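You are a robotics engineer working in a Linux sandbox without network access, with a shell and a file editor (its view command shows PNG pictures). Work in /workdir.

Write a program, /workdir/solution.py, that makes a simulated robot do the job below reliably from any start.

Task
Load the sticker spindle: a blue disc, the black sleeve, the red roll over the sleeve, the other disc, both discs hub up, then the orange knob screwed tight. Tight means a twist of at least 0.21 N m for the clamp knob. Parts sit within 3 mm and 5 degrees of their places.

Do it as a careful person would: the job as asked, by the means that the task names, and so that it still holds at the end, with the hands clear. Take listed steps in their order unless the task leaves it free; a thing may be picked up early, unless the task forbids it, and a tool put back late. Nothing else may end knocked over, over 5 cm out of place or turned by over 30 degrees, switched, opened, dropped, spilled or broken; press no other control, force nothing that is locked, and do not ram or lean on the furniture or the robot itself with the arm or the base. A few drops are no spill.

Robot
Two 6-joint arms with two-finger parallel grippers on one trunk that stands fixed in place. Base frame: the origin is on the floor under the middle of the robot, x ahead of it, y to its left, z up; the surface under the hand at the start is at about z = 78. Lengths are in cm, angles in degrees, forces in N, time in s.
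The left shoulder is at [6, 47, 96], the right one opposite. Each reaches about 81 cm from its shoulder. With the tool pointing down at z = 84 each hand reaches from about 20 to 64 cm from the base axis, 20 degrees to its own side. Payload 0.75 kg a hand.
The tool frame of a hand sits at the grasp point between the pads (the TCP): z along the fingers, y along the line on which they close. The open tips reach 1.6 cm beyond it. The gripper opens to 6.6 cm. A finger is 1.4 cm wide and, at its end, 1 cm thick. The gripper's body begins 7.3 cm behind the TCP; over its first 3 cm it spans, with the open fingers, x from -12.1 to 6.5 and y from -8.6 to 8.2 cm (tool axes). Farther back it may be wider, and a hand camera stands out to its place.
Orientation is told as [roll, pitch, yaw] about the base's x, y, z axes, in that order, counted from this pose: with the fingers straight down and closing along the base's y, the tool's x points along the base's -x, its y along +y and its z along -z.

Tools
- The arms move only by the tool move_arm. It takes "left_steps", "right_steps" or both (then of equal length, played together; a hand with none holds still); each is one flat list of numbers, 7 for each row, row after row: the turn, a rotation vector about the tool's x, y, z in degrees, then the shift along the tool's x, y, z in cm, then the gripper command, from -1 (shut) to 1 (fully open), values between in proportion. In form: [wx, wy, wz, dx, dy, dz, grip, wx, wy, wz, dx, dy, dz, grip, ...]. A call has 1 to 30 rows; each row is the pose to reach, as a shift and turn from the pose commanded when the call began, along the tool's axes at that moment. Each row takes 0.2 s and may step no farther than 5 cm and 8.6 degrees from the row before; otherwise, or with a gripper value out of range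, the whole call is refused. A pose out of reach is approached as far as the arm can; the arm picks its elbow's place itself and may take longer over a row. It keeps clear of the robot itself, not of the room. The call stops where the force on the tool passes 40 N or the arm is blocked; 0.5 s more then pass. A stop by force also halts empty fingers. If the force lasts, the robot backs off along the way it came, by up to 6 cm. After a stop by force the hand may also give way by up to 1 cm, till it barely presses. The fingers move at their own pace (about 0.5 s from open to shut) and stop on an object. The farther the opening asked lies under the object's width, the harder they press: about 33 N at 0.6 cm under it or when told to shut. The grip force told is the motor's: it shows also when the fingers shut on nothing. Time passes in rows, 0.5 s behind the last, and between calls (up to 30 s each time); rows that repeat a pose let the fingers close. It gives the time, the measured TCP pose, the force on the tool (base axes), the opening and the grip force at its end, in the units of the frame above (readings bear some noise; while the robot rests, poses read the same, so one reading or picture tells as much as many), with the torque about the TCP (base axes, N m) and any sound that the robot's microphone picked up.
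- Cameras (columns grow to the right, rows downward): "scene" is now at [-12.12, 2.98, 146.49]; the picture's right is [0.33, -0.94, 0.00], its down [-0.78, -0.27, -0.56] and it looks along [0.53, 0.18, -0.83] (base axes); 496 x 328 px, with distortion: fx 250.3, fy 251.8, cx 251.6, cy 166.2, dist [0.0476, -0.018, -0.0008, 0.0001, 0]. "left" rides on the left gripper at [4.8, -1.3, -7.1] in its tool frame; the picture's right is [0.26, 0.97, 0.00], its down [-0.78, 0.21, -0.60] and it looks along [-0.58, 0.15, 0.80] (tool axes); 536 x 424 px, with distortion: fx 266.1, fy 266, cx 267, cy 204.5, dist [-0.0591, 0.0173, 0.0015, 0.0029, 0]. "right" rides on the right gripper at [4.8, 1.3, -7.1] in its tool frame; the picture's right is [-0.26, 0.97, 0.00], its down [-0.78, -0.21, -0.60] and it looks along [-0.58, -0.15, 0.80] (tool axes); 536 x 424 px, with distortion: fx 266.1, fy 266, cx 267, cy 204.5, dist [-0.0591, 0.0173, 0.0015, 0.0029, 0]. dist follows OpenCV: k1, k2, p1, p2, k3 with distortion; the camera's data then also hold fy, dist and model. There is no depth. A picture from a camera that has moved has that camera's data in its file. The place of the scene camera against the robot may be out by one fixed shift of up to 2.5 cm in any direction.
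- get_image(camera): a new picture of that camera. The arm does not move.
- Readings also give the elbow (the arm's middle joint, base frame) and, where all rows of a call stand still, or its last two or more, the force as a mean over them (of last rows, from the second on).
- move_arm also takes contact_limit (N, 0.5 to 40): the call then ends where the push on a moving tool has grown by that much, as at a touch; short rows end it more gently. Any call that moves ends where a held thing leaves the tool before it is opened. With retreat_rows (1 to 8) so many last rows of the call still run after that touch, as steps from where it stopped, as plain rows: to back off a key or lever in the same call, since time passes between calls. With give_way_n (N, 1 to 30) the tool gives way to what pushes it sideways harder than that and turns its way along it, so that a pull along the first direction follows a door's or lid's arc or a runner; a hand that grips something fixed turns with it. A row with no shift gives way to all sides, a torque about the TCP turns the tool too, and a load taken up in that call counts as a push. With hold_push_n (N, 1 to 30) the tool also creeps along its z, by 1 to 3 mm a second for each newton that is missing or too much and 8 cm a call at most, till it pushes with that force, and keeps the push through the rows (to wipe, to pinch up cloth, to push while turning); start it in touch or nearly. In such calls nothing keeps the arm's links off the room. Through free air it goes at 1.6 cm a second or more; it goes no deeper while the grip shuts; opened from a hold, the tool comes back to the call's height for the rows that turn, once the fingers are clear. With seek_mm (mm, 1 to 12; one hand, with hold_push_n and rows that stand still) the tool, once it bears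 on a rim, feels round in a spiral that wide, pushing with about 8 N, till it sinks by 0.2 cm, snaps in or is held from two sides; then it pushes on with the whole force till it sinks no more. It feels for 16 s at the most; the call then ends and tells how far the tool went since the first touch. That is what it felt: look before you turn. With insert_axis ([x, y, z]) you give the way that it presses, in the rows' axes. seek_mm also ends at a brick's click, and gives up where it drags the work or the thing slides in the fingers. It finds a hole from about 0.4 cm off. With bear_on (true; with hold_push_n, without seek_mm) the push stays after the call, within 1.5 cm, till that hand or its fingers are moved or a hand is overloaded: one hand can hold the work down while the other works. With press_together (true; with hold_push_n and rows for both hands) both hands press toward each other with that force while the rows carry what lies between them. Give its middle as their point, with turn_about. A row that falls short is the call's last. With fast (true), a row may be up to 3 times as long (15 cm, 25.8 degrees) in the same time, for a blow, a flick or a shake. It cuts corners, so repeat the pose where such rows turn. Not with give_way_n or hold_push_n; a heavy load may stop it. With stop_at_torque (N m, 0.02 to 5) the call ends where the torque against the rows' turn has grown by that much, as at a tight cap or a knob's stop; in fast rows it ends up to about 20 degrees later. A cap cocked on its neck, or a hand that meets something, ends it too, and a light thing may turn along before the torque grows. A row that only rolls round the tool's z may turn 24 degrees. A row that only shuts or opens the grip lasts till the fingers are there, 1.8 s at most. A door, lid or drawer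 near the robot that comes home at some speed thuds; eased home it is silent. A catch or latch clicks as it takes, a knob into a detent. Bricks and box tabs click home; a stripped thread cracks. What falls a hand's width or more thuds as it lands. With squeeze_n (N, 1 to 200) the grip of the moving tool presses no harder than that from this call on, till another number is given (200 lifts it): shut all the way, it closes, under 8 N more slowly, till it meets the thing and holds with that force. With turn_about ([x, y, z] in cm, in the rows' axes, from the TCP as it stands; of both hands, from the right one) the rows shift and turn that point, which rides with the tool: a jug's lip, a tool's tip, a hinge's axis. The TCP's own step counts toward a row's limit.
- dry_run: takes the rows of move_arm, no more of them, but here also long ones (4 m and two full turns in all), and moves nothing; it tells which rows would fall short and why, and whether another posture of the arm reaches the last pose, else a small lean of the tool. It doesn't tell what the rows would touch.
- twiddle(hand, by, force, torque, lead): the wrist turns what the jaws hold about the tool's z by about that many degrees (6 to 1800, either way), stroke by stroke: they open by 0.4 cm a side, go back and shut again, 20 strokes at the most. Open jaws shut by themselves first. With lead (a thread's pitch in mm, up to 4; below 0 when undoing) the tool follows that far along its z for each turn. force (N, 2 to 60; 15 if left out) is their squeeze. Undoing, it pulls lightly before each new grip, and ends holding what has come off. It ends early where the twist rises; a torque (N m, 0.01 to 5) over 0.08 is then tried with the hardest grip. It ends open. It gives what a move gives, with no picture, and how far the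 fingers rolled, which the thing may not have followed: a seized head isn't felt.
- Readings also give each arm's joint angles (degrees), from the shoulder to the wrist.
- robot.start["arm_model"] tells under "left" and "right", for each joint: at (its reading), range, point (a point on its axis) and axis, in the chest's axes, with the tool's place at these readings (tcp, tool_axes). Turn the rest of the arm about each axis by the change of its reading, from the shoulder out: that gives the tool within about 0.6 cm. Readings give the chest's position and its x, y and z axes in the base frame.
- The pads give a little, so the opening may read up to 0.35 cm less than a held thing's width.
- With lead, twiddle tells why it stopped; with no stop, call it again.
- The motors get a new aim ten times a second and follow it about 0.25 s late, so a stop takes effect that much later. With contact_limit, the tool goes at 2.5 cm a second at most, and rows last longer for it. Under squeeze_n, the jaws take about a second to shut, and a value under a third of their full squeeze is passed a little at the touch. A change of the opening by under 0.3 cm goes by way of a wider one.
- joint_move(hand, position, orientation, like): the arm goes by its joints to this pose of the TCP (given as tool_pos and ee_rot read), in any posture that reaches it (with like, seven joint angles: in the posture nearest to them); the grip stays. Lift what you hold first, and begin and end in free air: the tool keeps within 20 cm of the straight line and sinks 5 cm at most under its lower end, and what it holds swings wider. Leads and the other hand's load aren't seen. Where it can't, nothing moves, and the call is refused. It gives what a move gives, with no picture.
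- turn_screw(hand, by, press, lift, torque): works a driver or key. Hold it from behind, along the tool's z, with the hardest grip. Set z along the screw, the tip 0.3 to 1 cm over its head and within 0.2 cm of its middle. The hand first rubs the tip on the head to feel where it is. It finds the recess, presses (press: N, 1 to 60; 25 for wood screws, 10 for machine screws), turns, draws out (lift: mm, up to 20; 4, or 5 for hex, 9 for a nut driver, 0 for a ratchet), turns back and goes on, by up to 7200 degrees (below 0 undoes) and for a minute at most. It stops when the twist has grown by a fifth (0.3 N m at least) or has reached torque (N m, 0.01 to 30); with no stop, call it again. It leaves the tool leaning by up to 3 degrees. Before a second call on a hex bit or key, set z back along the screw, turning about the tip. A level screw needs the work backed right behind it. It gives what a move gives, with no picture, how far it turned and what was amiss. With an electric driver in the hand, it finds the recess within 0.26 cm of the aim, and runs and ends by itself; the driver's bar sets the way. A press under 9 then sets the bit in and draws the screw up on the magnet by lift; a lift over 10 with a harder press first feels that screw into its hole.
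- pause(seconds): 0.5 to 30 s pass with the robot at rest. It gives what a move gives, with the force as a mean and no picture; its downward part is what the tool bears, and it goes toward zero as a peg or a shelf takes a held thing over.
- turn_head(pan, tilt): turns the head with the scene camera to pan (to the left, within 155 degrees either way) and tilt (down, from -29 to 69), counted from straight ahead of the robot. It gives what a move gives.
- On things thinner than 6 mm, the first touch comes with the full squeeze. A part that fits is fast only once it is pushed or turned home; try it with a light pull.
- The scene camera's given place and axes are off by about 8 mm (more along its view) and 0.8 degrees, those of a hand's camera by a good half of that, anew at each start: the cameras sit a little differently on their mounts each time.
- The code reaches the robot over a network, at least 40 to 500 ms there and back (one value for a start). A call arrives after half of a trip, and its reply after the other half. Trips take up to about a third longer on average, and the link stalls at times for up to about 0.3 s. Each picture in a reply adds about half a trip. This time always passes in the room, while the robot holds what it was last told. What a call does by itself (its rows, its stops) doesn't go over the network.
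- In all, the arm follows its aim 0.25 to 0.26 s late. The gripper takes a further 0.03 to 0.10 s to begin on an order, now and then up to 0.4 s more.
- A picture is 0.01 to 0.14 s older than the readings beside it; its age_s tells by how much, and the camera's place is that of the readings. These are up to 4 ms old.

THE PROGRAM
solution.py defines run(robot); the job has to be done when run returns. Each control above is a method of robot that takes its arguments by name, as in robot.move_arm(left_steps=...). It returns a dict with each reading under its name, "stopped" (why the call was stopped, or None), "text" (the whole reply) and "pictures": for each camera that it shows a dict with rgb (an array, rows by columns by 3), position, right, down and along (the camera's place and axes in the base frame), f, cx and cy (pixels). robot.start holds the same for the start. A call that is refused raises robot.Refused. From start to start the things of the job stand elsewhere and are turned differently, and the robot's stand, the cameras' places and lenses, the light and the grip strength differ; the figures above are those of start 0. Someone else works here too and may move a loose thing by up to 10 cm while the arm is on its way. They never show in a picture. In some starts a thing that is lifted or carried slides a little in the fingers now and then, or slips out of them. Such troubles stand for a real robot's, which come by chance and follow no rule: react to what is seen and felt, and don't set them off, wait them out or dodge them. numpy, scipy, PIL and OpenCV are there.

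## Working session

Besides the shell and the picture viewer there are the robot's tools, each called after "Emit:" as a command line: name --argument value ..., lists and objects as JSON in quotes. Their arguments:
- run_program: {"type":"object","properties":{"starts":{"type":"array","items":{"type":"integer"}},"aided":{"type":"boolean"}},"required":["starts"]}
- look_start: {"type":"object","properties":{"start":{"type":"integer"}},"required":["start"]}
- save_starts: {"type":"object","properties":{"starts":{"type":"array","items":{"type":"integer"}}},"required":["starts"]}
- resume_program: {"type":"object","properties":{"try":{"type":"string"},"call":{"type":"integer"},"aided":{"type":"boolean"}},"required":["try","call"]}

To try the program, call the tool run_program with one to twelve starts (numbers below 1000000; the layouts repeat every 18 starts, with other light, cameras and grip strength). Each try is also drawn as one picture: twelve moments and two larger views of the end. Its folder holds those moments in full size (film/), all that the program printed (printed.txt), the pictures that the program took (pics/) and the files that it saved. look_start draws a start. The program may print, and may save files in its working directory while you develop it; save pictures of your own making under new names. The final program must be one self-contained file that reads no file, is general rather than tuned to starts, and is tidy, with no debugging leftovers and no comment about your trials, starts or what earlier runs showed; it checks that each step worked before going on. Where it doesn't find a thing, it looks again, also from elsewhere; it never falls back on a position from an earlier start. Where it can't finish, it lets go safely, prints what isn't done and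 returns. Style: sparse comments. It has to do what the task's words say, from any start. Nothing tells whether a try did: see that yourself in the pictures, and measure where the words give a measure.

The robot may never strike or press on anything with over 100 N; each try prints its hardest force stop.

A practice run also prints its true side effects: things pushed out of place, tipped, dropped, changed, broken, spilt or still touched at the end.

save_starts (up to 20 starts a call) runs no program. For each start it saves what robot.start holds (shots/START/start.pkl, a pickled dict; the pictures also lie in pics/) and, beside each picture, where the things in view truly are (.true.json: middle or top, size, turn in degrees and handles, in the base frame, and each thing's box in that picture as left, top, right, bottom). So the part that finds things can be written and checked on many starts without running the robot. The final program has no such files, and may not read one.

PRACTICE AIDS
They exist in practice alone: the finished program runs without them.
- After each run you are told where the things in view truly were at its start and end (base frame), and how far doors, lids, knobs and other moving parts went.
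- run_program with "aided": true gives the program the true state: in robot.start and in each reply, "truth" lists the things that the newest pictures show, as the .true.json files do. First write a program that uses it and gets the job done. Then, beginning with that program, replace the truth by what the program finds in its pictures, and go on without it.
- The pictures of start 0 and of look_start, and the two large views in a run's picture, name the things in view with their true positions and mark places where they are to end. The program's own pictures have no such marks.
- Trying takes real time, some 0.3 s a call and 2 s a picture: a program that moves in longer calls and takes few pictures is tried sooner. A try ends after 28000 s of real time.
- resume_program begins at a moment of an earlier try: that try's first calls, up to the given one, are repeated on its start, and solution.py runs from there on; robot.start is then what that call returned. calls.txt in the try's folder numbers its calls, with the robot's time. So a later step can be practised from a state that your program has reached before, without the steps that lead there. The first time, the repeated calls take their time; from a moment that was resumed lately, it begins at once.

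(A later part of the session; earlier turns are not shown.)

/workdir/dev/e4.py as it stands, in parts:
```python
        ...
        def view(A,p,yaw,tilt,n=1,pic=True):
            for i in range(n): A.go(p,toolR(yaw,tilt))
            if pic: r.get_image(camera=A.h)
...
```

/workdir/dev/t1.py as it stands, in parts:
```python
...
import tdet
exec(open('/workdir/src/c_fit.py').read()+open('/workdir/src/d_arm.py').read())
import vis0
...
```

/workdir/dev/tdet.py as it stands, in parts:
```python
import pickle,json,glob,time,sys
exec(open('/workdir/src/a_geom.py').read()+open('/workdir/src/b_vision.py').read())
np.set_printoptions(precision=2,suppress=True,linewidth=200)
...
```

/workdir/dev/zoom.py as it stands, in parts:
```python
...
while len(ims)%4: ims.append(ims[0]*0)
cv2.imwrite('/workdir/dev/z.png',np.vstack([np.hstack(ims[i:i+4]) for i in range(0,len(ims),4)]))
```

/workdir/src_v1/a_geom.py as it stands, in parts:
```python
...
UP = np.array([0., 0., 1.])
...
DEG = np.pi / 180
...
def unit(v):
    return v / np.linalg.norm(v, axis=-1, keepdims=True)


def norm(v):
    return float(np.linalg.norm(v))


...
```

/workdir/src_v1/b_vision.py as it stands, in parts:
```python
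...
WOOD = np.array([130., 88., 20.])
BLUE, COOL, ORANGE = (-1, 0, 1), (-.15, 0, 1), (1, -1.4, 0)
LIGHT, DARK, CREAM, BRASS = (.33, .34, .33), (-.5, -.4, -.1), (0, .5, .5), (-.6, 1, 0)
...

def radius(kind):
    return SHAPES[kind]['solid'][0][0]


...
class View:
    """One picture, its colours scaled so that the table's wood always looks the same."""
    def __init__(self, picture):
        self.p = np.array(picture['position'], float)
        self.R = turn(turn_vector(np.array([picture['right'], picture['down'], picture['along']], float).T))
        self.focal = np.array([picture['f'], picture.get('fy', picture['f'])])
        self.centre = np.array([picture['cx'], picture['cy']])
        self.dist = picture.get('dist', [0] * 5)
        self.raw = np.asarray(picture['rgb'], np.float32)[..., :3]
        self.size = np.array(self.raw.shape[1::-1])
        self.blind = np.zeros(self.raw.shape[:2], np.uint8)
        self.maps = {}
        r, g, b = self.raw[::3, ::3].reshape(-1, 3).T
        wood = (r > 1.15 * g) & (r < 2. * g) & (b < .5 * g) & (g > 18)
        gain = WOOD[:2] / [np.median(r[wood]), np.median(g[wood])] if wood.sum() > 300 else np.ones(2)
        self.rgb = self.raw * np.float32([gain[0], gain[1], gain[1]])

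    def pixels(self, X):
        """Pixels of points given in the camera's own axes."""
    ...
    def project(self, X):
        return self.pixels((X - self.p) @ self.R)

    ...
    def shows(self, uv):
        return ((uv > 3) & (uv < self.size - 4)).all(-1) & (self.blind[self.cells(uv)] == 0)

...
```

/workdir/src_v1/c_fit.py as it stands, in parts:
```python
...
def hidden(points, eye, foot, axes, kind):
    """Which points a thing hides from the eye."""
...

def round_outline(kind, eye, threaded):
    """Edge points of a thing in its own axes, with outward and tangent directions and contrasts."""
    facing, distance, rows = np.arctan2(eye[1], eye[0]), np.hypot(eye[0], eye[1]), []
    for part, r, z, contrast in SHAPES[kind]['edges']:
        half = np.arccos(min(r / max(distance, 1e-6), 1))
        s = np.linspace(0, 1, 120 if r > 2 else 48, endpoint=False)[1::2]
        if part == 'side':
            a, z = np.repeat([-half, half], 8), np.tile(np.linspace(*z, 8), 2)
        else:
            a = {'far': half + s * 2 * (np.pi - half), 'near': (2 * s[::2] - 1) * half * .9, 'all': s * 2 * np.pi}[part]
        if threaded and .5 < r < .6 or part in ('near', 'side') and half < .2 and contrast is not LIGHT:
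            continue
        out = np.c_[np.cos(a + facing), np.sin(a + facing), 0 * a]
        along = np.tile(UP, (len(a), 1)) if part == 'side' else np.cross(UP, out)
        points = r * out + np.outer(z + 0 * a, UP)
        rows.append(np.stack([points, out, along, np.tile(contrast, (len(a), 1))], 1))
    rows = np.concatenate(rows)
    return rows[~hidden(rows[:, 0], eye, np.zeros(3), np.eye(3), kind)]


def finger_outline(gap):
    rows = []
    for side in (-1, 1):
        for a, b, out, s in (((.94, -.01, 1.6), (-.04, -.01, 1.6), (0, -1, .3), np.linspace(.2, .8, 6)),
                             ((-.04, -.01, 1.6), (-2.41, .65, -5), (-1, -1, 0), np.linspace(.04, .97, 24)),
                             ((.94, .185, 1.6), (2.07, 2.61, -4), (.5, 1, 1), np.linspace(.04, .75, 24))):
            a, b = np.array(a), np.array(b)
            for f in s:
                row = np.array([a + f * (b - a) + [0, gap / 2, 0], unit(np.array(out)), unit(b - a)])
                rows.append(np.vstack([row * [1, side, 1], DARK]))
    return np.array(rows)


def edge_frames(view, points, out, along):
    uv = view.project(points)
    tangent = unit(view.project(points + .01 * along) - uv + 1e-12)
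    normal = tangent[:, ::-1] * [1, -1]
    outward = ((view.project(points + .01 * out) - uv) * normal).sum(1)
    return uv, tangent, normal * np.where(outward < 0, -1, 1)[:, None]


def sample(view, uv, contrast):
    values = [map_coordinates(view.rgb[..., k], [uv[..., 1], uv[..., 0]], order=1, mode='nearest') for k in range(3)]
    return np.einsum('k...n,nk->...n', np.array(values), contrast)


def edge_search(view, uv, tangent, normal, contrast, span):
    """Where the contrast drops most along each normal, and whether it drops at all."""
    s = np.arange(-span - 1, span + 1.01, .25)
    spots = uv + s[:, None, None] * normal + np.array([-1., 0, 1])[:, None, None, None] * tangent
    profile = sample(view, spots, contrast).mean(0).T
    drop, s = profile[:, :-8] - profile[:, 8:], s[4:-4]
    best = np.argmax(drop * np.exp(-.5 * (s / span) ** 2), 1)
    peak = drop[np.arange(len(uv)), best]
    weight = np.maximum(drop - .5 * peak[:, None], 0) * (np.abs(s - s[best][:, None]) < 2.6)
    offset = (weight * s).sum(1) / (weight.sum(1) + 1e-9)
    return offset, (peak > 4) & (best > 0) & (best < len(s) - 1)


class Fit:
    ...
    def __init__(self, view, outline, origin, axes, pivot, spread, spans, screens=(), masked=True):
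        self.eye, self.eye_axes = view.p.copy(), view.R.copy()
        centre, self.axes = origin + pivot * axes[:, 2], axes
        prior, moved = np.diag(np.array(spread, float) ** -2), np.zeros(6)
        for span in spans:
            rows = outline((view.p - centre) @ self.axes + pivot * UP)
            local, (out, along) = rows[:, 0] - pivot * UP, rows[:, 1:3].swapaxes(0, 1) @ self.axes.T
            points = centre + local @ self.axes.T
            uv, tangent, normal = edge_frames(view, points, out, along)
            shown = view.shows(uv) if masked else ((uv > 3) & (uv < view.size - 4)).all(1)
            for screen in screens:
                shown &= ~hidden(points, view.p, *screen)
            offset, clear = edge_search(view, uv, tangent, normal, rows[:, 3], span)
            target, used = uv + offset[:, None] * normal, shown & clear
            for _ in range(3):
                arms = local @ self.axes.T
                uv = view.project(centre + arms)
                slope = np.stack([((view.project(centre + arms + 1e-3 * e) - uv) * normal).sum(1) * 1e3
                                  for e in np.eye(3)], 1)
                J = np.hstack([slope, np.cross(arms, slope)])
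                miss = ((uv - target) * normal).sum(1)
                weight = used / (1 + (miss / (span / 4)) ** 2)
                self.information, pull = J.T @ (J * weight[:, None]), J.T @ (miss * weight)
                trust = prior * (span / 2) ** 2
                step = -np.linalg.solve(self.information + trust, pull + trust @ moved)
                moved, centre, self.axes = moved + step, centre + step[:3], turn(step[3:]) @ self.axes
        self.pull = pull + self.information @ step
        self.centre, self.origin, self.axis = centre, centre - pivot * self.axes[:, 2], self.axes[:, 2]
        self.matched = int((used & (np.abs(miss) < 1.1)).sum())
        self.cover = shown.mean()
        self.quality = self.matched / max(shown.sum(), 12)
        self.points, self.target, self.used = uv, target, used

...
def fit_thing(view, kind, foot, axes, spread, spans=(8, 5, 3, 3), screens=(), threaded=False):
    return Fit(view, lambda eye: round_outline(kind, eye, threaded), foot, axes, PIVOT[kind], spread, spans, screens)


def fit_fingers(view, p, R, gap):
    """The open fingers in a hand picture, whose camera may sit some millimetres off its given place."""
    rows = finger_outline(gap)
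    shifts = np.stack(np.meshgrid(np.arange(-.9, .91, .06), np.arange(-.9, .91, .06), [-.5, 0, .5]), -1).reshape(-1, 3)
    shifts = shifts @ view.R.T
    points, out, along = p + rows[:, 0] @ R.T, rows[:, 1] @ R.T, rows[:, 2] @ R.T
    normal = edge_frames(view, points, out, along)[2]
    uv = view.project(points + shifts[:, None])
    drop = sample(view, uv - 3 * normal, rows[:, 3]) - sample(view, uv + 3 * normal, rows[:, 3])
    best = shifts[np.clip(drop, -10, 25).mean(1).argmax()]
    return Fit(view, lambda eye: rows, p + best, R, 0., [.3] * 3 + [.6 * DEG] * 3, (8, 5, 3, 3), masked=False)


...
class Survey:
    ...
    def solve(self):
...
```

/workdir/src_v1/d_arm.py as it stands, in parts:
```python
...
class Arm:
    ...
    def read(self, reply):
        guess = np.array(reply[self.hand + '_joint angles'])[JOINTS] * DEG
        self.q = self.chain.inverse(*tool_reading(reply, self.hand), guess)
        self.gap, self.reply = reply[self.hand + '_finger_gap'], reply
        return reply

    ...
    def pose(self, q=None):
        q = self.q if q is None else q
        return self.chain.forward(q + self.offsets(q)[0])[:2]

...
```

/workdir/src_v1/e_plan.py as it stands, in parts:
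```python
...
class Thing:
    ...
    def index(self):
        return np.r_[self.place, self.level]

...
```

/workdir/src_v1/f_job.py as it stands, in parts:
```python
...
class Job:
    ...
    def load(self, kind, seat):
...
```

```bash
cd /workdir && python - <<'E'
import re
s=open('src/b_vision.py').read()
a=s.index('BLUE, COOL, ORANGE'); b=s.index('def radius(kind)')
s=s[:a]+'''BLUE, COOL, ORANGE, RED, LIGHT, DARK, CREAM, BRASS, DULL = range(9)
MIXES = np.float32([(-1, 0, 1), (-.15, 0, 1), (1, -1.4, 0), (.7, -1.1, 0), (.33, .34, .33), (-.5, -.4, -.1),
                    (0, .5, .5), (-.6, 1, 0)])

# solid: cylinders as (radius, bottom, top)
# edges: (style, radius, height, 1 at an upper end or -1 at a lower, the contrast that drops across it)
SHAPES = {
    'disc': dict(solid=[(4., 0, .4), (1.2, 0, 1.8)],
                 edges=[('rim', 4., .4, 1, BLUE), ('rim', 4., 0, -1, BLUE), ('crease', 1.2, 1.8, 1, LIGHT),
                        ('hole', .53, 1.8, 1, DARK), ('hole', .53, 0, -1, DARK)]),
    'sleeve': dict(solid=[(1.2, 0, 4.4)],
                   edges=[('rim', 1.2, 4.4, 1, DULL), ('rim', 1.2, 0, -1, DULL), ('side', 1.2, (.2, 4.2), 0, DULL),
                          ('hole', .52, 4.4, 1, DARK), ('hole', .52, 0, -1, DARK)]),
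    'roll': dict(solid=[(2.8, 0, 5.6)],
                 edges=[('face', 2.8, 5.6, 1, CREAM), ('face', 2.8, 0, -1, CREAM), ('side', 2.8, (.6, 5.), 0, RED),
                        ('band', 2.8, 5.3, 1, RED), ('band', 2.8, .3, -1, RED),
                        ('mark', 1.41, 5.6, 1, DARK), ('mark', 1.41, 0, -1, DARK)]),
    'knob': dict(solid=[(1.35, .65, 1.8)],
                 edges=[('rim', 1.35, 1.8, 1, ORANGE), ('rim', 1.35, .65, -1, ORANGE),
                        ('side', 1.35, (.8, 1.65), 0, ORANGE), ('mark', .46, 1.8, 1, BRASS)]),
    'spindle': dict(solid=[(4.4, 0, .85), (.5, 0, 10.75)],
                    edges=[('rim', 4.4, .85, 1, COOL), ('rim', 4.4, 0, -1, COOL), ('crease', 1.79, 1.35, 1, LIGHT)]),
}


'''+s[b:]
s=s.replace('''        self.rgb = self.raw * np.float32([gain[0], gain[1], gain[1]])
''','''        self.rgb = self.raw * np.float32([gain[0], gain[1], gain[1]])
        self.contrasts = np.dstack([self.rgb @ MIXES.T, -np.ptp(self.rgb, axis=2)])
''')
open('src/b_vision.py','w').write(s)
s=open('src/c_fit.py').read()
a=s.index('def round_outline'); b=s.index('def edge_frames')
s=s[:a]+'''def round_outline(kind, eye, threaded):
    """A thing's visible edge points in its own axes. Each row: point, outward, tangent, contrast."""
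    facing, distance, rows = np.arctan2(eye[1], eye[0]), np.hypot(eye[0], eye[1]), []
    for style, r, z, end, contrast in SHAPES[kind]['edges']:
        half = np.arccos(min(r / max(distance, 1e-6), 1))
        if style == 'side':
            count = int(4 + 2 * (z[1] - z[0])) * (half > .3)
            a, z = np.repeat([-half, half], count), np.tile(np.linspace(*z, count), 2)
        else:
            a = np.linspace(-np.pi, np.pi, 60 if r > 2 else 36 if r > 1 else 24, endpoint=False)
            wall, back, face = (np.abs(a) < .9 * half) & (half > .2), np.abs(a) > half, (eye[2] - z) * end > 0
            a = a[{'rim': back if face else wall, 'face': back & face, 'crease': wall & face, 'band': wall,
                   'mark': (a < 9) & face, 'hole': (a < 9) & face & (not threaded)}[style]]
        radial = np.c_[np.cos(a + facing), np.sin(a + facing), 0 * a]
        out = radial * (style != 'band') + end * UP * (style in ('rim', 'band'))
        along = np.tile(UP, (len(a), 1)) if style == 'side' else np.cross(UP, radial)
        rows.append(np.c_[r * radial + np.outer(z + 0 * a, UP), out, along, np.full(len(a), contrast)])
    rows = np.vstack(rows)
    return rows[~hidden(rows[:, :3], eye, np.zeros(3), np.eye(3), kind)]


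def finger_outline(gap):
    rows = []
    for side in (-1, 1):
        for a, b, out, s in (((.94, -.01, 1.6), (-.04, -.01, 1.6), (0, -1, .3), np.linspace(.2, .8, 6)),
                             ((-.04, -.01, 1.6), (-2.41, .65, -5), (-1, -1, 0), np.linspace(.04, .97, 24)),
                             ((.94, .185, 1.6), (2.07, 2.61, -4), (.5, 1, 1), np.linspace(.04, .75, 24))):
            a, b = np.array(a), np.array(b)
            for f in s:
                row = np.array([a + f * (b - a) + [0, gap / 2, 0], unit(np.array(out)), unit(b - a)])
                rows.append(np.r_[(row * [1, side, 1]).ravel(), DARK])
    return np.array(rows)


def placed(rows, origin, axes):
    """The points, outward directions and tangents of an outline at a pose."""
    return origin + rows[:, :3] @ axes.T, rows[:, 3:6] @ axes.T, rows[:, 6:9] @ axes.T


'''+s[b:]
a=s.index('def sample('); b=s.index('def edge_search')
s=s[:a]+'''def sample(view, uv, contrast):
    return map_coordinates(view.contrasts, [uv[..., 1], uv[..., 0], contrast + 0 * uv[..., 0]], order=1, mode='nearest')


'''+s[b:]
s=s.replace('''            local, (out, along) = rows[:, 0] - pivot * UP, rows[:, 1:3].swapaxes(0, 1) @ self.axes.T
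            points = centre + local @ self.axes.T
''','''            local = rows[:, :3] - pivot * UP
            points, out, along = placed(rows, centre - pivot * self.axes[:, 2], self.axes)
''').replace("normal, rows[:, 3], span)","normal, rows[:, 9], span)")
s=s.replace("points, out, along = p + rows[:, 0] @ R.T, rows[:, 1] @ R.T, rows[:, 2] @ R.T","points, out, along = placed(rows, p, R)")
s=s.replace("sample(view, uv - 3 * normal, rows[:, 3]) - sample(view, uv + 3 * normal, rows[:, 3])","sample(view, uv - 3 * normal, rows[:, 9]) - sample(view, uv + 3 * normal, rows[:, 9])")
open('src/c_fit.py','w').write(s)
E
cat > dev/dims.py <<'E'
import pickle,sys
exec(''.join(open(f'/workdir/src/{n}.py').read() for n in ('a_geom','b_vision','c_fit')))
np.set_printoptions(precision=3,suppress=True,linewidth=200)
A=pickle.load(open('/workdir/dev/fits013.pkl','rb')); kind=sys.argv[1]
A=[o for o in A if o['kind']==kind and (o['state']=='loose') and norm(o['origin']-o['vp'])<30]
for o in A:
    v=o['view']=View(o['pic']); v.p,v.R=o['vp'],o['vR']; v.blind=o['blind']
    o['o']=np.r_[o['origin'][:2],o['table']]; o['a']=np.eye(3)
print(len(A))
E=SHAPES[kind]['edges']
for it in range(4):
    n=len(E); H=np.eye(2*n+1)/.15**2; g=np.zeros(2*n+1); Q=[]; stat=[[] for e in E]
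    for o in A:
        v=o['view']; f=fit_thing(v,kind,o['o'],np.eye(3),(.5,.5,.1,.01,.01,.01)); Q.append((f.quality,f.origin[2]-o['table'],*(v.R.T@np.cross(UP,f.axis)/DEG)[:2],norm(f.centre-v.p),o['inhand']))
        if f.quality<.6: continue
        Js,rs=[],[]
        for k,e in enumerate(E):
            SHAPES[kind]['edges']=[e]; rows=round_outline(kind,(v.p-f.origin)@f.axes,False); SHAPES[kind]['edges']=E
            if not len(rows): continue
            P,out,al=placed(rows,f.origin,f.axes); uv,t,nr=edge_frames(v,P,out,al)
            off,ok=edge_search(v,uv,t,nr,rows[:,9],3); sh=v.shows(uv); stat[k]+=list((ok&(abs(off)<1.1))[sh]); ok&=sh
            sl=np.stack([((v.project(P+1e-3*d)-uv)*nr).sum(1)*1e3 for d in np.eye(3)],1)
            J=np.zeros((len(P),2*n+1+6)); J[:,2*k]=(sl*(unit(rows[:,:3]*[1,1,0])@f.axes.T)).sum(1); J[:,2*k+1]=sl@f.axis*(e[0]!='side')
            J[:,2*n]=1; J[:,-6:-3]=sl; J[:,-3:]=np.cross(P-f.origin,sl); w=ok/np.sqrt(1+(off/1.5)**2)/1.5
            Js.append(J*w[:,None]); rs.append(off*w)
        J,r=np.vstack(Js),np.concatenate(rs); N=J.T@J; b=J.T@r
        pr=np.array([1,1,.06,.4*DEG,.4*DEG,.01])**-2; cur=np.r_[0,0,f.origin[2]-o['table'],np.cross(UP,f.axis)]
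        N[-6:,-6:]+=np.diag(pr); b[-6:]-=pr*cur; K=N[:-6,-6:]@np.linalg.inv(N[-6:,-6:]); H+=N[:-6,:-6]-K@N[-6:,:-6]; g+=b[:-6]-K@b[-6:]
    H[-1,-1]+=1e6; x=np.linalg.solve(H,g); Q=np.array(Q)
    for nm,m in (('far',Q[:,5]==0),('hand',Q[:,5]==1)): print(nm,m.sum(),'q,dz,tilt',Q[m,:4].mean(0),Q[m,:4].std(0),'minq %.2f'%Q[m,0].min())
    E=SHAPES[kind]['edges']=[(e[0],round(e[1]+x[2*k],3),e[2] if e[0]=='side' else round(e[2]+x[2*k+1],3),*e[3:]) for k,e in enumerate(E)]
sd=np.sqrt(np.diag(np.linalg.inv(H)))
for k,e in enumerate(E): print(e[0],float(e[1]),e[2],e[3],sd[2*k:2*k+2],len(stat[k]),'%.2f'%np.mean(stat[k]+[0]))
E
for k in roll knob sleeve disc spindle; do echo == $k; python dev/dims.py $k 2>&1 | grep -v Warn; done
```

```text
== roll
24
far 19 q,dz,tilt [ 0.784  0.032 -0.259 -0.082] [0.085 0.041 0.353 0.153] minq 0.54
hand 5 q,dz,tilt [ 0.637  0.014 -0.661 -0.032] [0.026 0.032 0.305 0.122] minq 0.60
far 19 q,dz,tilt [ 0.872  0.009 -0.001 -0.04 ] [0.061 0.029 0.128 0.067] minq 0.77
hand 5 q,dz,tilt [ 0.877 -0.002 -0.058 -0.013] [0.054 0.024 0.181 0.052] minq 0.78
far 19 q,dz,tilt [ 0.872  0.004  0.038 -0.03 ] [0.061 0.026 0.115 0.064] minq 0.77
hand 5 q,dz,tilt [ 0.879 -0.009  0.084 -0.012] [0.058 0.023 0.222 0.057] minq 0.78
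far 19 q,dz,tilt [ 0.872  0.005  0.037 -0.029] [0.061 0.025 0.114 0.064] minq 0.77
hand 5 q,dz,tilt [ 0.88  -0.01   0.09  -0.014] [0.054 0.023 0.228 0.056] minq 0.78
face 2.79 5.649 1 [0.008 0.029] 835 0.99
face 2.8 0.0 -1 [0.15 0.15] 0 0.00
side 2.796 (0.6, 5.0) 0 [0.009 0.15 ] 454 0.34
band 2.8 5.202 1 [0.009 0.033] 373 0.95
band 2.792 0.475 -1 [0.013 0.049] 300 0.84
mark 1.454 5.642 1 [0.005 0.029] 806 1.00
mark 1.41 0.0 -1 [0.15 0.15] 0 0.00
== knob
42
far 38 q,dz,tilt [ 0.943 -0.022  0.012 -0.004] [0.082 0.019 0.053 0.021] minq 0.55
hand 4 q,dz,tilt [ 0.788 -0.043  0.193  0.033] [0.069 0.042 0.043 0.028] minq 0.69
far 38 q,dz,tilt [ 0.969 -0.005 -0.022 -0.003] [0.056 0.017 0.032 0.015] minq 0.71
hand 4 q,dz,tilt [ 0.831 -0.006  0.076  0.022] [0.051 0.042 0.083 0.016] minq 0.78
far 38 q,dz,tilt [ 0.969 -0.002 -0.02  -0.001] [0.06  0.015 0.03  0.015] minq 0.73
hand 4 q,dz,tilt [ 0.833 -0.011  0.068  0.022] [0.04  0.037 0.078 0.016] minq 0.76
far 38 q,dz,tilt [ 0.954 -0.002 -0.001  0.002] [0.074 0.007 0.008 0.007] minq 0.75
hand 4 q,dz,tilt [ 0.739 -0.008  0.003  0.017] [0.066 0.027 0.007 0.018] minq 0.67
rim 1.348 1.632 1 [0.014 0.096] 177 0.94
rim 1.305 0.571 -1 [0.018 0.074] 529 0.90
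side 1.371 (0.8, 1.65) 0 [0.009 0.15 ] 397 0.99
mark 0.471 1.772 1 [0.15 0.15] 0 0.00
== sleeve
21
far 17 q,dz,tilt [ 1.    -0.003 -0.11  -0.036] [0.    0.015 0.091 0.053] minq 1.00
hand 4 q,dz,tilt [ 0.918  0.01  -0.146 -0.036] [0.097 0.019 0.034 0.039] minq 0.76
far 17 q,dz,tilt [ 1.    -0.002 -0.05  -0.025] [0.    0.013 0.068 0.063] minq 1.00
hand 4 q,dz,tilt [ 0.976  0.007 -0.061 -0.037] [0.042 0.02  0.099 0.054] minq 0.90
far 17 q,dz,tilt [ 1.    -0.001 -0.047 -0.024] [0.    0.013 0.068 0.065] minq 1.00
hand 4 q,dz,tilt [ 0.976  0.002 -0.057 -0.036] [0.042 0.02  0.098 0.054] minq 0.90
far 17 q,dz,tilt [ 1.    -0.001 -0.047 -0.024] [0.    0.012 0.068 0.066] minq 1.00
hand 4 q,dz,tilt [ 0.976 -0.    -0.058 -0.037] [0.042 0.02  0.099 0.054] minq 0.90
rim 1.193 4.447 1 [0.009 0.05 ] 403 0.98
rim 1.184 0.061 -1 [0.015 0.074] 254 1.00
side 1.189 (0.2, 4.2) 0 [0.006 0.15 ] 465 1.00
hole 0.543 4.447 1 [0.004 0.05 ] 488 1.00
hole 0.52 0.0 -1 [0.15 0.15] 0 0.00
== disc
41
far 32 q,dz,tilt [ 0.995  0.015 -0.074 -0.   ] [0.011 0.035 0.057 0.047] minq 0.95
hand 9 q,dz,tilt [ 0.978  0.017 -0.096  0.019] [0.021 0.032 0.065 0.057] minq 0.94
far 32 q,dz,tilt [ 0.996 -0.001 -0.005 -0.004] [0.011 0.03  0.046 0.038] minq 0.95
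hand 9 q,dz,tilt [ 0.977  0.002 -0.039  0.014] [0.02  0.036 0.052 0.048] minq 0.94
far 32 q,dz,tilt [ 0.996  0.    -0.009 -0.003] [0.011 0.03  0.047 0.038] minq 0.95
hand 9 q,dz,tilt [ 0.978  0.001 -0.047  0.013] [0.018 0.036 0.051 0.048] minq 0.95
far 32 q,dz,tilt [ 0.996 -0.001 -0.007 -0.003] [0.011 0.03  0.047 0.038] minq 0.95
hand 9 q,dz,tilt [ 0.978 -0.001 -0.044  0.013] [0.018 0.036 0.052 0.048] minq 0.95
rim 4.01 0.41 1 [0.01  0.034] 1394 1.00
rim 3.999 0.099 -1 [0.011 0.043] 518 1.00
crease 1.214 1.838 1 [0.008 0.034] 524 0.95
hole 0.543 1.813 1 [0.003 0.03 ] 912 1.00
hole 0.53 0.0 -1 [0.15 0.15] 0 0.00
== spindle
  for nm,m in (('far',Q[:,5]==0),('hand',Q[:,5]==1)): print(nm,m.sum(),'q,dz,tilt',Q[m,:4].mean(0),Q[m,:4].std(0),'minq %.2f'%Q[m,0].min())
  ret = um.true_divide(
  ret = _var(a, axis=axis, dtype=dtype, out=out, ddof=ddof,
  arrmean = um.true_divide(arrmean, div, out=arrmean,
  ret = um.true_divide(
30
far 30 q,dz,tilt [ 0.82  -0.035  0.154  0.005] [0.151 0.046 0.095 0.039] minq 0.37
Traceback (most recent call last):
  File "/workdir/dev/dims.py", line 30, in <module>
    for nm,m in (('far',Q[:,5]==0),('hand',Q[:,5]==1)): print(nm,m.sum(),'q,dz,tilt',Q[m,:4].mean(0),Q[m,:4].std(0),'minq %.2f'%Q[m,0].min())
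                                                                                                                                ~~~~~~~~~~^^
ValueError: zero-size array to reduction operation minimum which has no identity
```

```bash
cd /workdir && python - <<'E'
s=open('src/b_vision.py').read()
a=s.index("SHAPES = {"); b=s.index('def radius(kind)')
s=s[:a]+'''SHAPES = {
    'disc': dict(solid=[(4., 0, .4), (1.2, 0, 1.8)],
                 edges=[('rim', 4.01, .4, 1, BLUE), ('rim', 4., .08, -1, BLUE), ('crease', 1.2, 1.82, 1, LIGHT),
                        ('hole', .545, 1.8, 1, DARK), ('hole', .545, 0, -1, DARK)]),
    'sleeve': dict(solid=[(1.2, 0, 4.4)],
                   edges=[('rim', 1.195, 4.4, 1, DULL), ('rim', 1.195, 0, -1, DULL), ('side', 1.19, (.2, 4.2), 0, DULL),
                          ('hole', .545, 4.4, 1, DARK), ('hole', .545, 0, -1, DARK)]),
    'roll': dict(solid=[(2.8, 0, 5.6)],
                 edges=[('face', 2.8, 5.6, 1, CREAM), ('face', 2.8, 0, -1, CREAM), ('side', 2.8, (.6, 5.), 0, RED),
                        ('band', 2.8, 5.17, 1, RED), ('band', 2.8, .43, -1, RED),
                        ('mark', 1.46, 5.6, 1, DARK), ('mark', 1.46, 0, -1, DARK)]),
    'knob': dict(solid=[(1.35, .6, 1.8)], ribs=.05,
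                 edges=[('rim', 1.33, 1.8, 1, ORANGE), ('rim', 1.33, .6, -1, ORANGE),
                        ('side', 1.37, (.8, 1.65), 0, ORANGE), ('mark', .47, 1.8, 1, BRASS)]),
    'spindle': dict(solid=[(4.4, 0, .85), (.5, 0, 10.75)],
                    edges=[('rim', 4.4, .85, 1, COOL), ('rim', 4.4, 0, -1, COOL), ('crease', 1.79, 1.35, 1, LIGHT)]),
}


'''+s[b:]
open('src/b_vision.py','w').write(s)
s=open('src/c_fit.py').read()
s=s.replace("60 if r > 2 else 36 if r > 1 else 24","60 if r > 2 else 41 if r > 1 else 24")
s=s.replace("""        rows.append(np.c_[r * radial + np.outer(z + 0 * a, UP), out, along, np.full(len(a), contrast)])""",
"""        rough = SHAPES[kind].get('ribs', 0) * (r > 1)
        rows.append(np.c_[r * radial + np.outer(z + 0 * a, UP), out, along, np.tile([contrast, rough], (len(a), 1))])""")
s=s.replace("Each row: point, outward, tangent, contrast.","Each row: point, outward, tangent, contrast, roughness.").replace(".ravel(), DARK])",".ravel(), DARK, 0])")
s=s.replace("""            target, used = uv + offset[:, None] * normal, shown & clear
""","""            target, used = uv + offset[:, None] * normal, shown & clear
            rough = rows[:, 10] * view.focal[0] / norm(centre - view.p)
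""").replace("weight = used / (1 + (miss / (span / 4)) ** 2)","weight = used / (1 + rough ** 2) / (1 + (miss / (span / 4 + 2 * rough)) ** 2)").replace("(np.abs(miss) < 1.1)","(np.abs(miss) < 1.1 + rough)")
open('src/c_fit.py','w').write(s)
E
cat > dev/refit.py <<'E'
import pickle,sys
exec(''.join(open(f'/workdir/src/{n}.py').read() for n in ('a_geom','b_vision','c_fit')))
np.set_printoptions(precision=2,suppress=True,linewidth=200)
A=pickle.load(open(sys.argv[1],'rb')); kind=sys.argv[2]; sel=sys.argv[3]
A=[o for o in A if o['kind']==kind and eval(sel,{'norm':norm},o)]; ims=[]
for o in A:
    v=View(o['pic']); v.p,v.R=o['vp'],o['vR']; v.blind=o['blind']
    f=fit_thing(v,kind,o['origin'],o['axes'],(.3,.3,.3,.05,.05,.01),(7,4,3,3),[(o['spindle'],np.eye(3),'spindle')],o['state']=='fitted')
    print(o['run'][4:],o['call'],o['state'],'q %.2f c %.2f d %.0f'%(f.quality,f.cover,norm(f.centre-v.p)),f.origin-np.r_[o['spindle'][:2],o['table']],'tool',(f.origin-o['tp'])@o['tR'],np.cross(UP,f.axis)@o['tR']/DEG)
    P,T,U=f.points,f.target,f.used; c=(P.min(0)+P.max(0))/2; h=(P.max(0)-P.min(0)).max()*.62; S=400; k=S/2/h
    M=np.array([[k,0,S/2-k*c[0]],[0,k,S/2-k*c[1]]],np.float32)
    im=cv2.warpAffine(np.ascontiguousarray((255*(v.raw[...,::-1]/255.)**.7).astype(np.uint8)),M,(S,S),flags=cv2.INTER_CUBIC)
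    for q,t,u in zip(P,T,U): cv2.circle(im,tuple(np.rint(M@[*q,1]).astype(int)),1,(0,255,0) if u and np.linalg.norm(q-t)<1.1 else (255,0,255),-1)
    cv2.putText(im,'%s:%d'%(o['run'],o['call']),(4,20),0,.6,(0,255,255),1); ims.append(im)
ims=[ims[int(i)] for i in np.linspace(0,len(ims)-1,min(8,len(ims)))]
while len(ims)%4: ims.append(ims[0]*0)
cv2.imwrite('/workdir/dev/z.png',np.vstack([np.hstack(ims[i:i+4]) for i in range(0,len(ims),4)]))
E
python dev/refit.py dev/fits013.pkl roll "inhand and run[-1] in '59'"
```

```text
start9 88 loose q 0.89 c 0.99 d 9 [  5.74 -12.34   0.  ] tool [2.5  0.01 4.6 ] [ 0.05  0.17 -0.04]
start9 91 held q 0.86 c 0.85 d 9 [  5.58 -12.45   3.29] tool [ 2.41 -0.01  4.56] [ 0.08  1.05 -0.06]
start9 94 held q 0.90 c 0.85 d 9 [-0.1   0.37 13.39] tool [ 2.41 -0.01  4.56] [-0.06  0.49  0.04]
start9 110 held q 0.84 c 0.85 d 9 [ -1.9  -15.93  13.09] tool [ 2.42 -0.    4.56] [-0.56  0.16  0.41]
start9 112 held q 0.85 c 0.85 d 9 [ -1.98 -15.79   2.25] tool [ 2.42 -0.01  4.56] [-0.25  0.35  0.18]
start9 123 loose q 0.93 c 0.99 d 10 [ -2.04 -16.21  -0.  ] tool [1.97 0.09 4.67] [ 0.07  0.14 -0.04]
start9 126 held q 0.93 c 0.85 d 10 [ -2.42 -15.88   2.83] tool [2.1  0.01 4.66] [-0.13  0.93  0.07]
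start9 130 held q 0.92 c 0.86 d 10 [ 0.12 -0.02 13.5 ] tool [2.11 0.02 4.67] [-0.02 -0.2   0.01]
start9 133 held q 0.90 c 0.85 d 10 [ 0.18 -0.15 11.25] tool [2.11 0.02 4.67] [-0.07  0.39  0.04]
start9 135 held q 0.90 c 0.85 d 10 [ 0.22 -0.25  9.88] tool [2.1  0.01 4.66] [-0.25  0.52  0.15]
start9 138 held q 0.90 c 0.85 d 10 [ 0.08 -0.18  8.03] tool [2.11 0.01 4.66] [-0.06  0.57  0.03]
start9 142 held q 0.92 c 0.80 d 10 [-0.2   0.18  3.32] tool [2.4  0.02 4.44] [-0.46  5.29  0.3 ]
start9 145 held q 0.89 c 0.80 d 10 [ 0.04 -0.06  1.8 ] tool [2.4  0.02 4.43] [ 0.02  0.84 -0.02]
start5 114 loose q 0.86 c 0.94 d 8 [ -6.81 -11.91   0.04] tool [0.28 0.04 4.88] [ 0.19 -0.21  0.  ]
start5 117 held q 0.88 c 0.84 d 8 [ -6.99 -11.91   4.15] tool [0.33 0.   4.88] [-0.22 -0.15 -0.  ]
start5 120 held q 0.88 c 0.84 d 8 [ 0.26  0.13 12.15] tool [0.34 0.01 4.88] [ 0.4 -2.   0. ]
start5 126 held q 0.91 c 0.84 d 8 [ 0.19  0.19 11.13] tool [ 0.34 -0.    4.88] [ 0.6  -2.57  0.  ]
start5 128 held q 0.89 c 0.84 d 8 [-0.11  0.06 11.3 ] tool [0.34 0.01 4.88] [-0.26  1.47 -0.  ]
start5 130 held q 0.87 c 0.84 d 8 [-0.02  0.02 10.  ] tool [0.34 0.   4.88] [-0.22  1.29 -0.  ]
start5 133 held q 0.91 c 0.84 d 8 [-0.15  0.03  8.09] tool [0.34 0.01 4.88] [-0.2   1.67 -0.  ]
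start5 135 held q 0.90 c 0.84 d 8 [-0.19 -0.1   6.62] tool [0.34 0.   4.88] [-0.18  1.67 -0.  ]
start5 138 held q 0.90 c 0.76 d 8 [0.04 0.04 1.88] tool [0.34 0.   4.88] [-0.22  1.09 -0.  ]
```

View /workdir/dev/z.png

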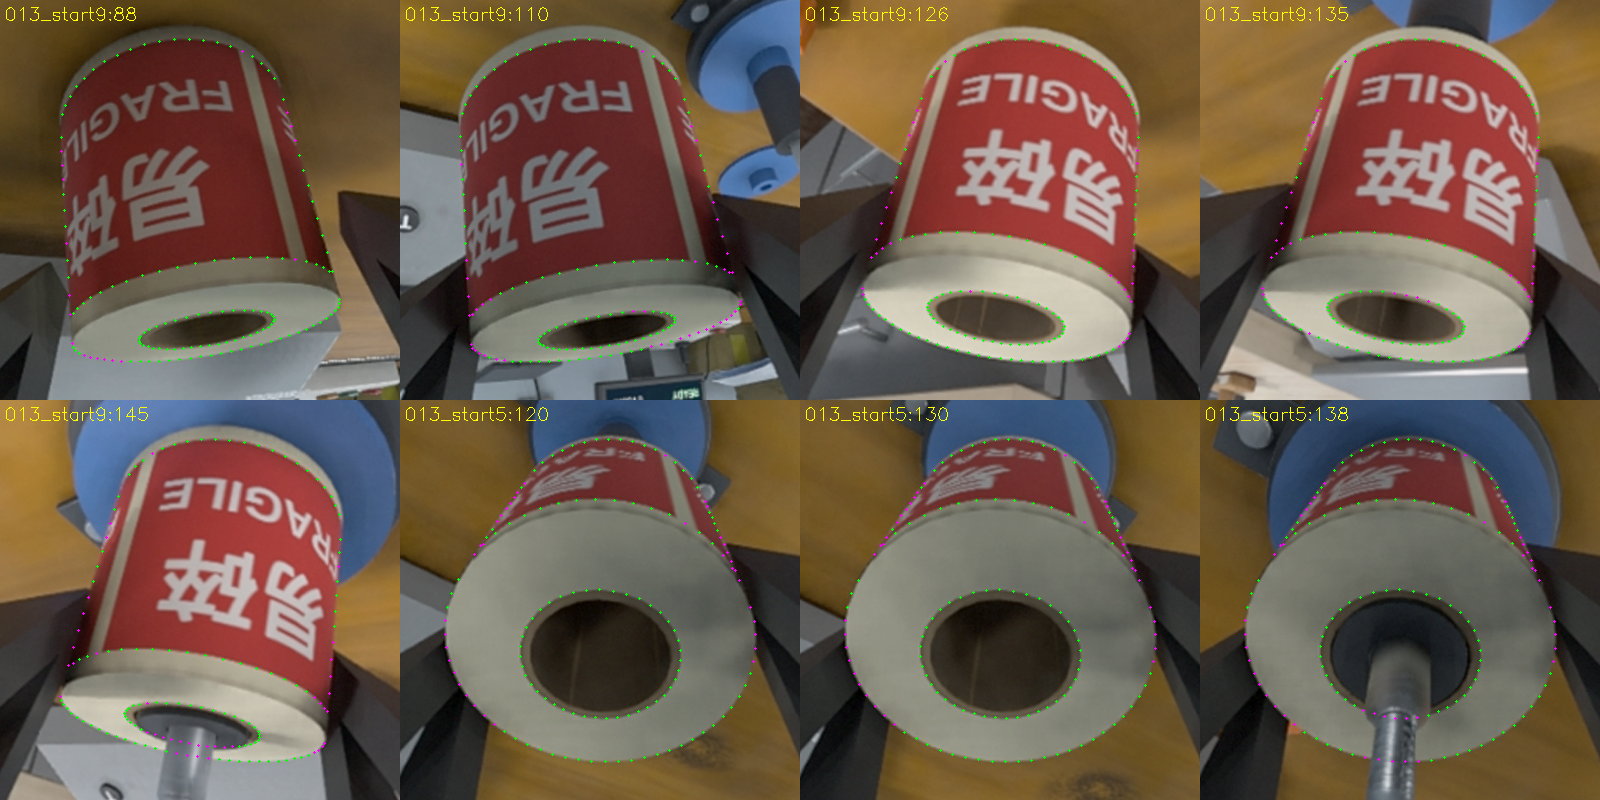

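```bash
cd /workdir && python dev/refit.py dev/fits013.pkl knob "inhand or state=='fitted'"
```

```text
start14 155 loose q 1.00 c 1.00 d 10 [ 8.85  9.15 -0.23] tool [-0.04  0.1   2.67] [-0.08  3.36 -0.01]
start14 158 held q 1.00 c 0.82 d 9 [8.76 9.29 3.46] tool [-0.02  0.02  2.59] [0.5  3.99 0.01]
start14 161 held q 1.00 c 0.79 d 9 [-0.17  0.19 13.07] tool [-0.04  0.06  2.57] [-0.26  1.88 -0.  ]
start14 167 held q 0.98 c 0.78 d 9 [-0.15  0.26 11.44] tool [-0.04  0.04  2.6 ] [-0.    3.22  0.02]
start14 171 held q 1.00 c 0.77 d 9 [-0.01 -0.03  9.77] tool [0.02 0.05 2.55] [ 0.23  4.07 -0.02]
start14 172 held q 1.00 c 0.77 d 9 [-0.01 -0.03  9.8 ] tool [0.03 0.05 2.52] [ 0.09  3.63 -0.02]
start14 178 fitted q 1.00 c 1.00 d 20 [-0.01 -0.01  9.88] tool [-2.06  0.14 13.33] [-0.09  0.06  0.  ]
start14 241 fitted q 1.00 c 1.00 d 20 [-0.01 -0.04  9.25] tool [-1.99  0.25 13.49] [ 0.16  0.22 -0.  ]
start7 159 loose q 1.00 c 1.00 d 9 [ 7.97 -2.06 -0.07] tool [ 0.08 -0.03  2.13] [-1.09  2.28  0.12]
start7 162 held q 1.00 c 0.71 d 9 [ 7.75 -2.1   3.46] tool [ 0.05 -0.02  2.15] [-0.64  1.27  0.08]
start7 166 held q 1.00 c 0.73 d 9 [-0.11 -0.34 13.07] tool [ 0.06 -0.05  2.18] [ 0.49  2.21 -0.06]
start7 168 held q 1.00 c 0.73 d 9 [-0.11 -0.07 11.39] tool [ 0.06 -0.06  2.19] [ 0.22  2.69 -0.01]
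start7 171 held q 1.00 c 0.73 d 9 [-0.07 -0.06 10.33] tool [ 0.07 -0.05  2.18] [ 0.2   2.94 -0.01]
start7 172 held q 1.00 c 0.73 d 9 [-0.07 -0.06 10.31] tool [ 0.07 -0.05  2.18] [ 0.19  2.76 -0.01]
start7 177 fitted q 1.00 c 1.00 d 20 [-0.03  0.02  9.92] tool [-2.    0.17 13.29] [ 0.26 -0.34  0.  ]
start7 179 fitted q 1.00 c 1.00 d 19 [-0.05  0.    9.88] tool [-1.77  0.18 12.23] [ 0.15  0.31 -0.  ]
start7 239 fitted q 1.00 c 1.00 d 20 [-0.02  0.02  9.35] tool [-2.06  0.27 13.27] [ 0.1  -0.13 -0.  ]
start9 187 loose q 1.00 c 1.00 d 11 [ -8.54 -20.41  -0.01] tool [0.55 0.22 2.45] [ 0.17  0.8  -0.1 ]
start9 190 held q 0.98 c 0.79 d 11 [ -8.76 -20.55   3.22] tool [0.55 0.01 2.46] [ 0.54  0.99 -0.31]
start9 193 held q 0.98 c 0.78 d 11 [-0.85  0.41 12.84] tool [0.74 0.02 2.77] [ 0.41  0.49 -0.24]
start9 198 held q 0.95 c 0.77 d 11 [-0.08  0.07 11.35] tool [0.8  0.01 2.69] [ 0.1   0.94 -0.06]
start9 202 held q 0.98 c 0.78 d 11 [0.05 0.01 9.9 ] tool [0.73 0.01 2.76] [ 0.06  0.63 -0.03]
start9 203 held q 0.98 c 0.78 d 11 [0.05 0.01 9.9 ] tool [0.73 0.01 2.76] [ 0.01  0.57 -0.01]
start9 208 fitted q 1.00 c 1.00 d 21 [-0.06  0.09  9.92] tool [-1.58  0.11 13.48] [-0.31  1.14  0.06]
start9 210 fitted q 1.00 c 1.00 d 20 [0.   0.05 9.86] tool [-1.91 -0.03 12.15] [ 0.02  0.59 -0.  ]
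start9 300 fitted q 1.00 c 1.00 d 21 [-0.06  0.09  9.37] tool [-1.75  0.17 12.94] [-0.04 -0.06  0.  ]
start5 195 loose q 0.99 c 1.00 d 10 [ 8.33 -0.75 -0.08] tool [ 0.19 -0.09  2.61] [-0.74  2.9   0.17]
start5 198 held q 0.97 c 0.82 d 10 [ 8.21 -0.85  3.94] tool [ 0.15 -0.05  2.49] [-0.35  1.85  0.08]
start5 201 held q 1.00 c 0.81 d 10 [-0.12 -0.12 13.2 ] tool [ 0.17 -0.04  2.5 ] [-0.85  1.91  0.19]
start5 203 held q 1.00 c 0.82 d 10 [-0.08 -0.04 11.26] tool [ 0.16 -0.04  2.53] [-0.45  2.35  0.09]
start5 204 held q 1.00 c 0.82 d 10 [-0.1  -0.05 11.17] tool [ 0.15 -0.04  2.52] [-0.31  1.93  0.06]
start5 207 held q 1.00 c 0.84 d 10 [ 0.01  0.04 10.06] tool [ 0.14 -0.06  2.54] [-0.68  2.22  0.15]
start5 208 held q 1.00 c 0.82 d 10 [-0.    0.03 10.04] tool [ 0.16 -0.05  2.53] [-0.83  2.51  0.19]
start5 213 fitted q 1.00 c 1.00 d 20 [0.01 0.   9.94] tool [-2.16  0.13 13.13] [ 0.18 -0.29  0.  ]
start5 268 fitted q 1.00 c 1.00 d 20 [-0.01  0.    9.36] tool [-2.05  0.06 13.21] [-0.15  0.18  0.  ]
```

View /workdir/dev/z.png

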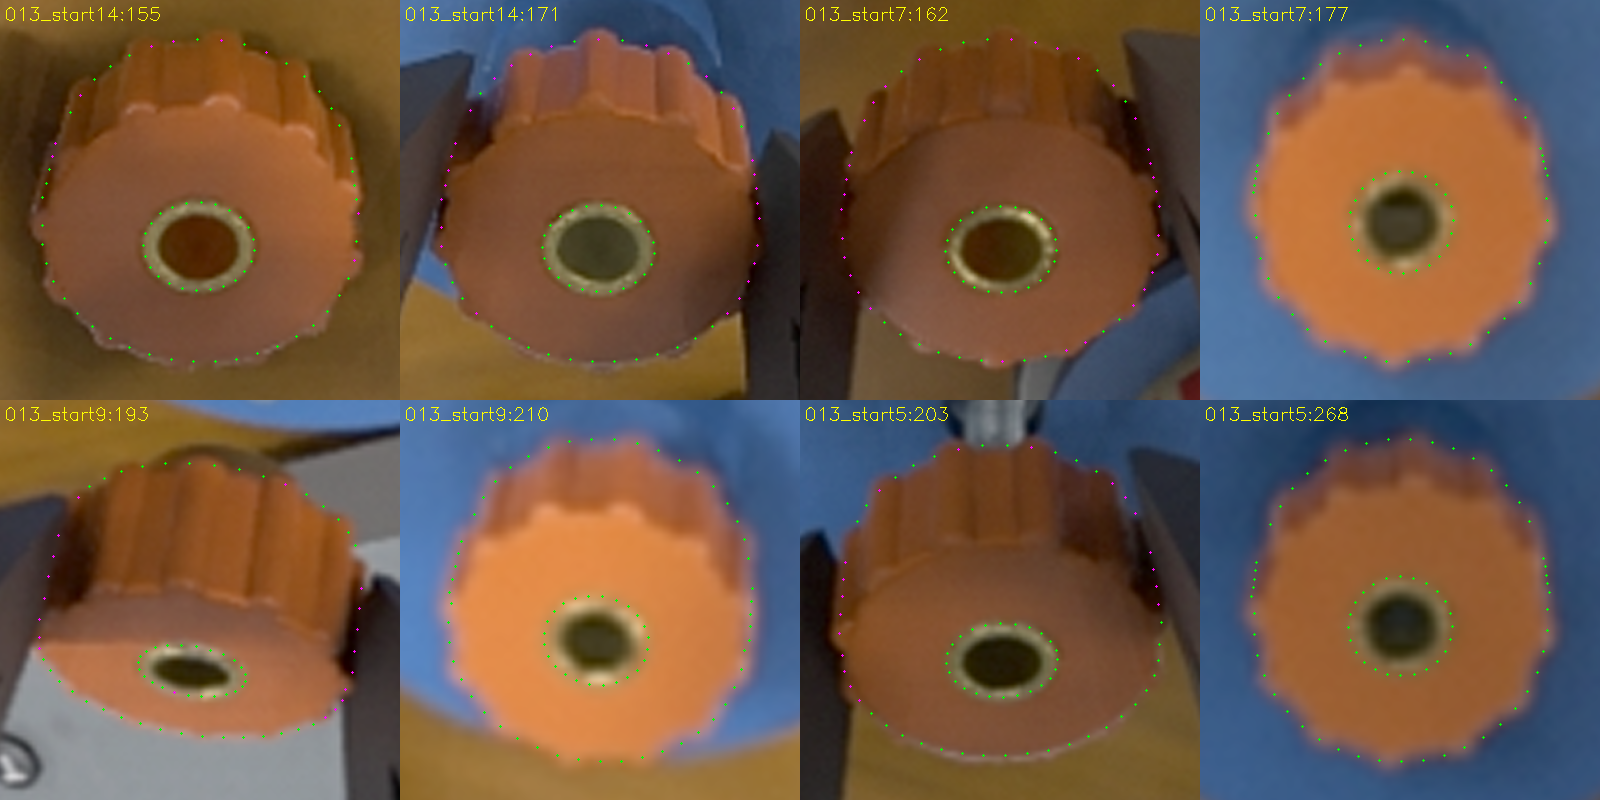

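```bash
cd /workdir && cat > dev/kdims.py <<'E'
import pickle,sys
exec(''.join(open(f'/workdir/src/{n}.py').read() for n in ('a_geom','b_vision','c_fit')))
np.set_printoptions(precision=3,suppress=True,linewidth=200)
A=[o for o in pickle.load(open('/workdir/dev/fits013.pkl','rb')) if o['kind']=='knob' and norm(o['origin']-o['vp'])<22]
for o in A:
    v=o['view']=View(o['pic']); v.p,v.R=o['vp'],o['vR']; v.blind=o['blind']
def res(x,show=False):
    SHAPES['knob']['edges']=[('rim',x[0],1.8,1,ORANGE),('rim',x[1],x[2],-1,ORANGE),('side',x[3],(.8,1.65),0,ORANGE),('mark',x[4],1.8,1,BRASS)]
    SHAPES['knob']['solid']=[(1.3,.75,1.8)]
    r=[];G={}
    for o in A:
        v=o['view']; f=fit_thing(v,'knob',o['origin'],np.eye(3),(.5,.5,.5,.06,.06,.01),(7,4,3,3),[],False); d=norm(f.centre-v.p)
        z=f.origin[2]-o['table']; t=np.cross(UP,f.axis)@v.R[:,0]/DEG
        want=0 if o['state']=='loose' else 9.38 if o['state']=='fitted' and z<9.6 else None
        dz=0 if want is None else z-want
        m=((f.points-f.target)**2).sum(1)**.5
        r+=[dz/(.006*d),t/(1. if o['inhand'] else 2)]
        G.setdefault((o['state'],o['inhand']),[]).append((dz,t,np.minimum(m,3)[f.used].mean()))
    if show:
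        for k,g in G.items(): print(k,len(g),np.mean(g,0),np.std(g,0))
    return np.array(r)
x=x0=np.array([1.33,1.33,.6,1.37,.47]); res(x,1)
for it in range(3):
    r=res(x); J=np.stack([(res(x+.02*e)-res(x-.02*e))/.04 for e in np.eye(5)],1); P=np.diag(np.array([.01,.01,.05,.01,.005])**-2)
    x=x-np.linalg.solve(J.T@J+P,J.T@r+P@(x-x0)); print(x); res(x,1)
E
python dev/kdims.py
```

```text
('loose', False) 7 [-0.189  0.418  0.442] [0.097 1.911 0.08 ]
('loose', True) 4 [-0.096  2.037  0.612] [0.08  0.787 0.055]
('held', True) 21 [0.    1.753 0.62 ] [0.    0.811 0.048]
('fitted', False) 8 [-0.017  0.045  0.225] [0.038 0.336 0.028]
[1.292 1.333 0.576 1.364 0.457]
('loose', False) 7 [-0.077 -0.698  0.463] [0.044 1.936 0.06 ]
('loose', True) 4 [-0.046  0.893  0.593] [0.06  0.367 0.035]
('held', True) 21 [0.    0.467 0.595] [0.    0.572 0.046]
('fitted', False) 8 [ 0.059 -1.147  0.257] [0.082 0.326 0.03 ]
[1.289 1.325 0.552 1.358 0.456]
('loose', False) 7 [-0.059 -0.694  0.472] [0.04  1.912 0.062]
('loose', True) 4 [-0.036  0.904  0.605] [0.056 0.237 0.039]
('held', True) 21 [0.    0.391 0.598] [0.    0.546 0.049]
('fitted', False) 8 [ 0.015 -1.142  0.259] [0.04  0.301 0.033]
[1.29  1.327 0.562 1.361 0.456]
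('loose', False) 7 [-0.063 -0.712  0.467] [0.041 1.909 0.059]
('loose', True) 4 [-0.039  0.872  0.597] [0.057 0.278 0.038]
('held', True) 21 [0.    0.41  0.595] [0.    0.547 0.045]
('fitted', False) 8 [ 0.014 -1.15   0.259] [0.036 0.307 0.032]
```

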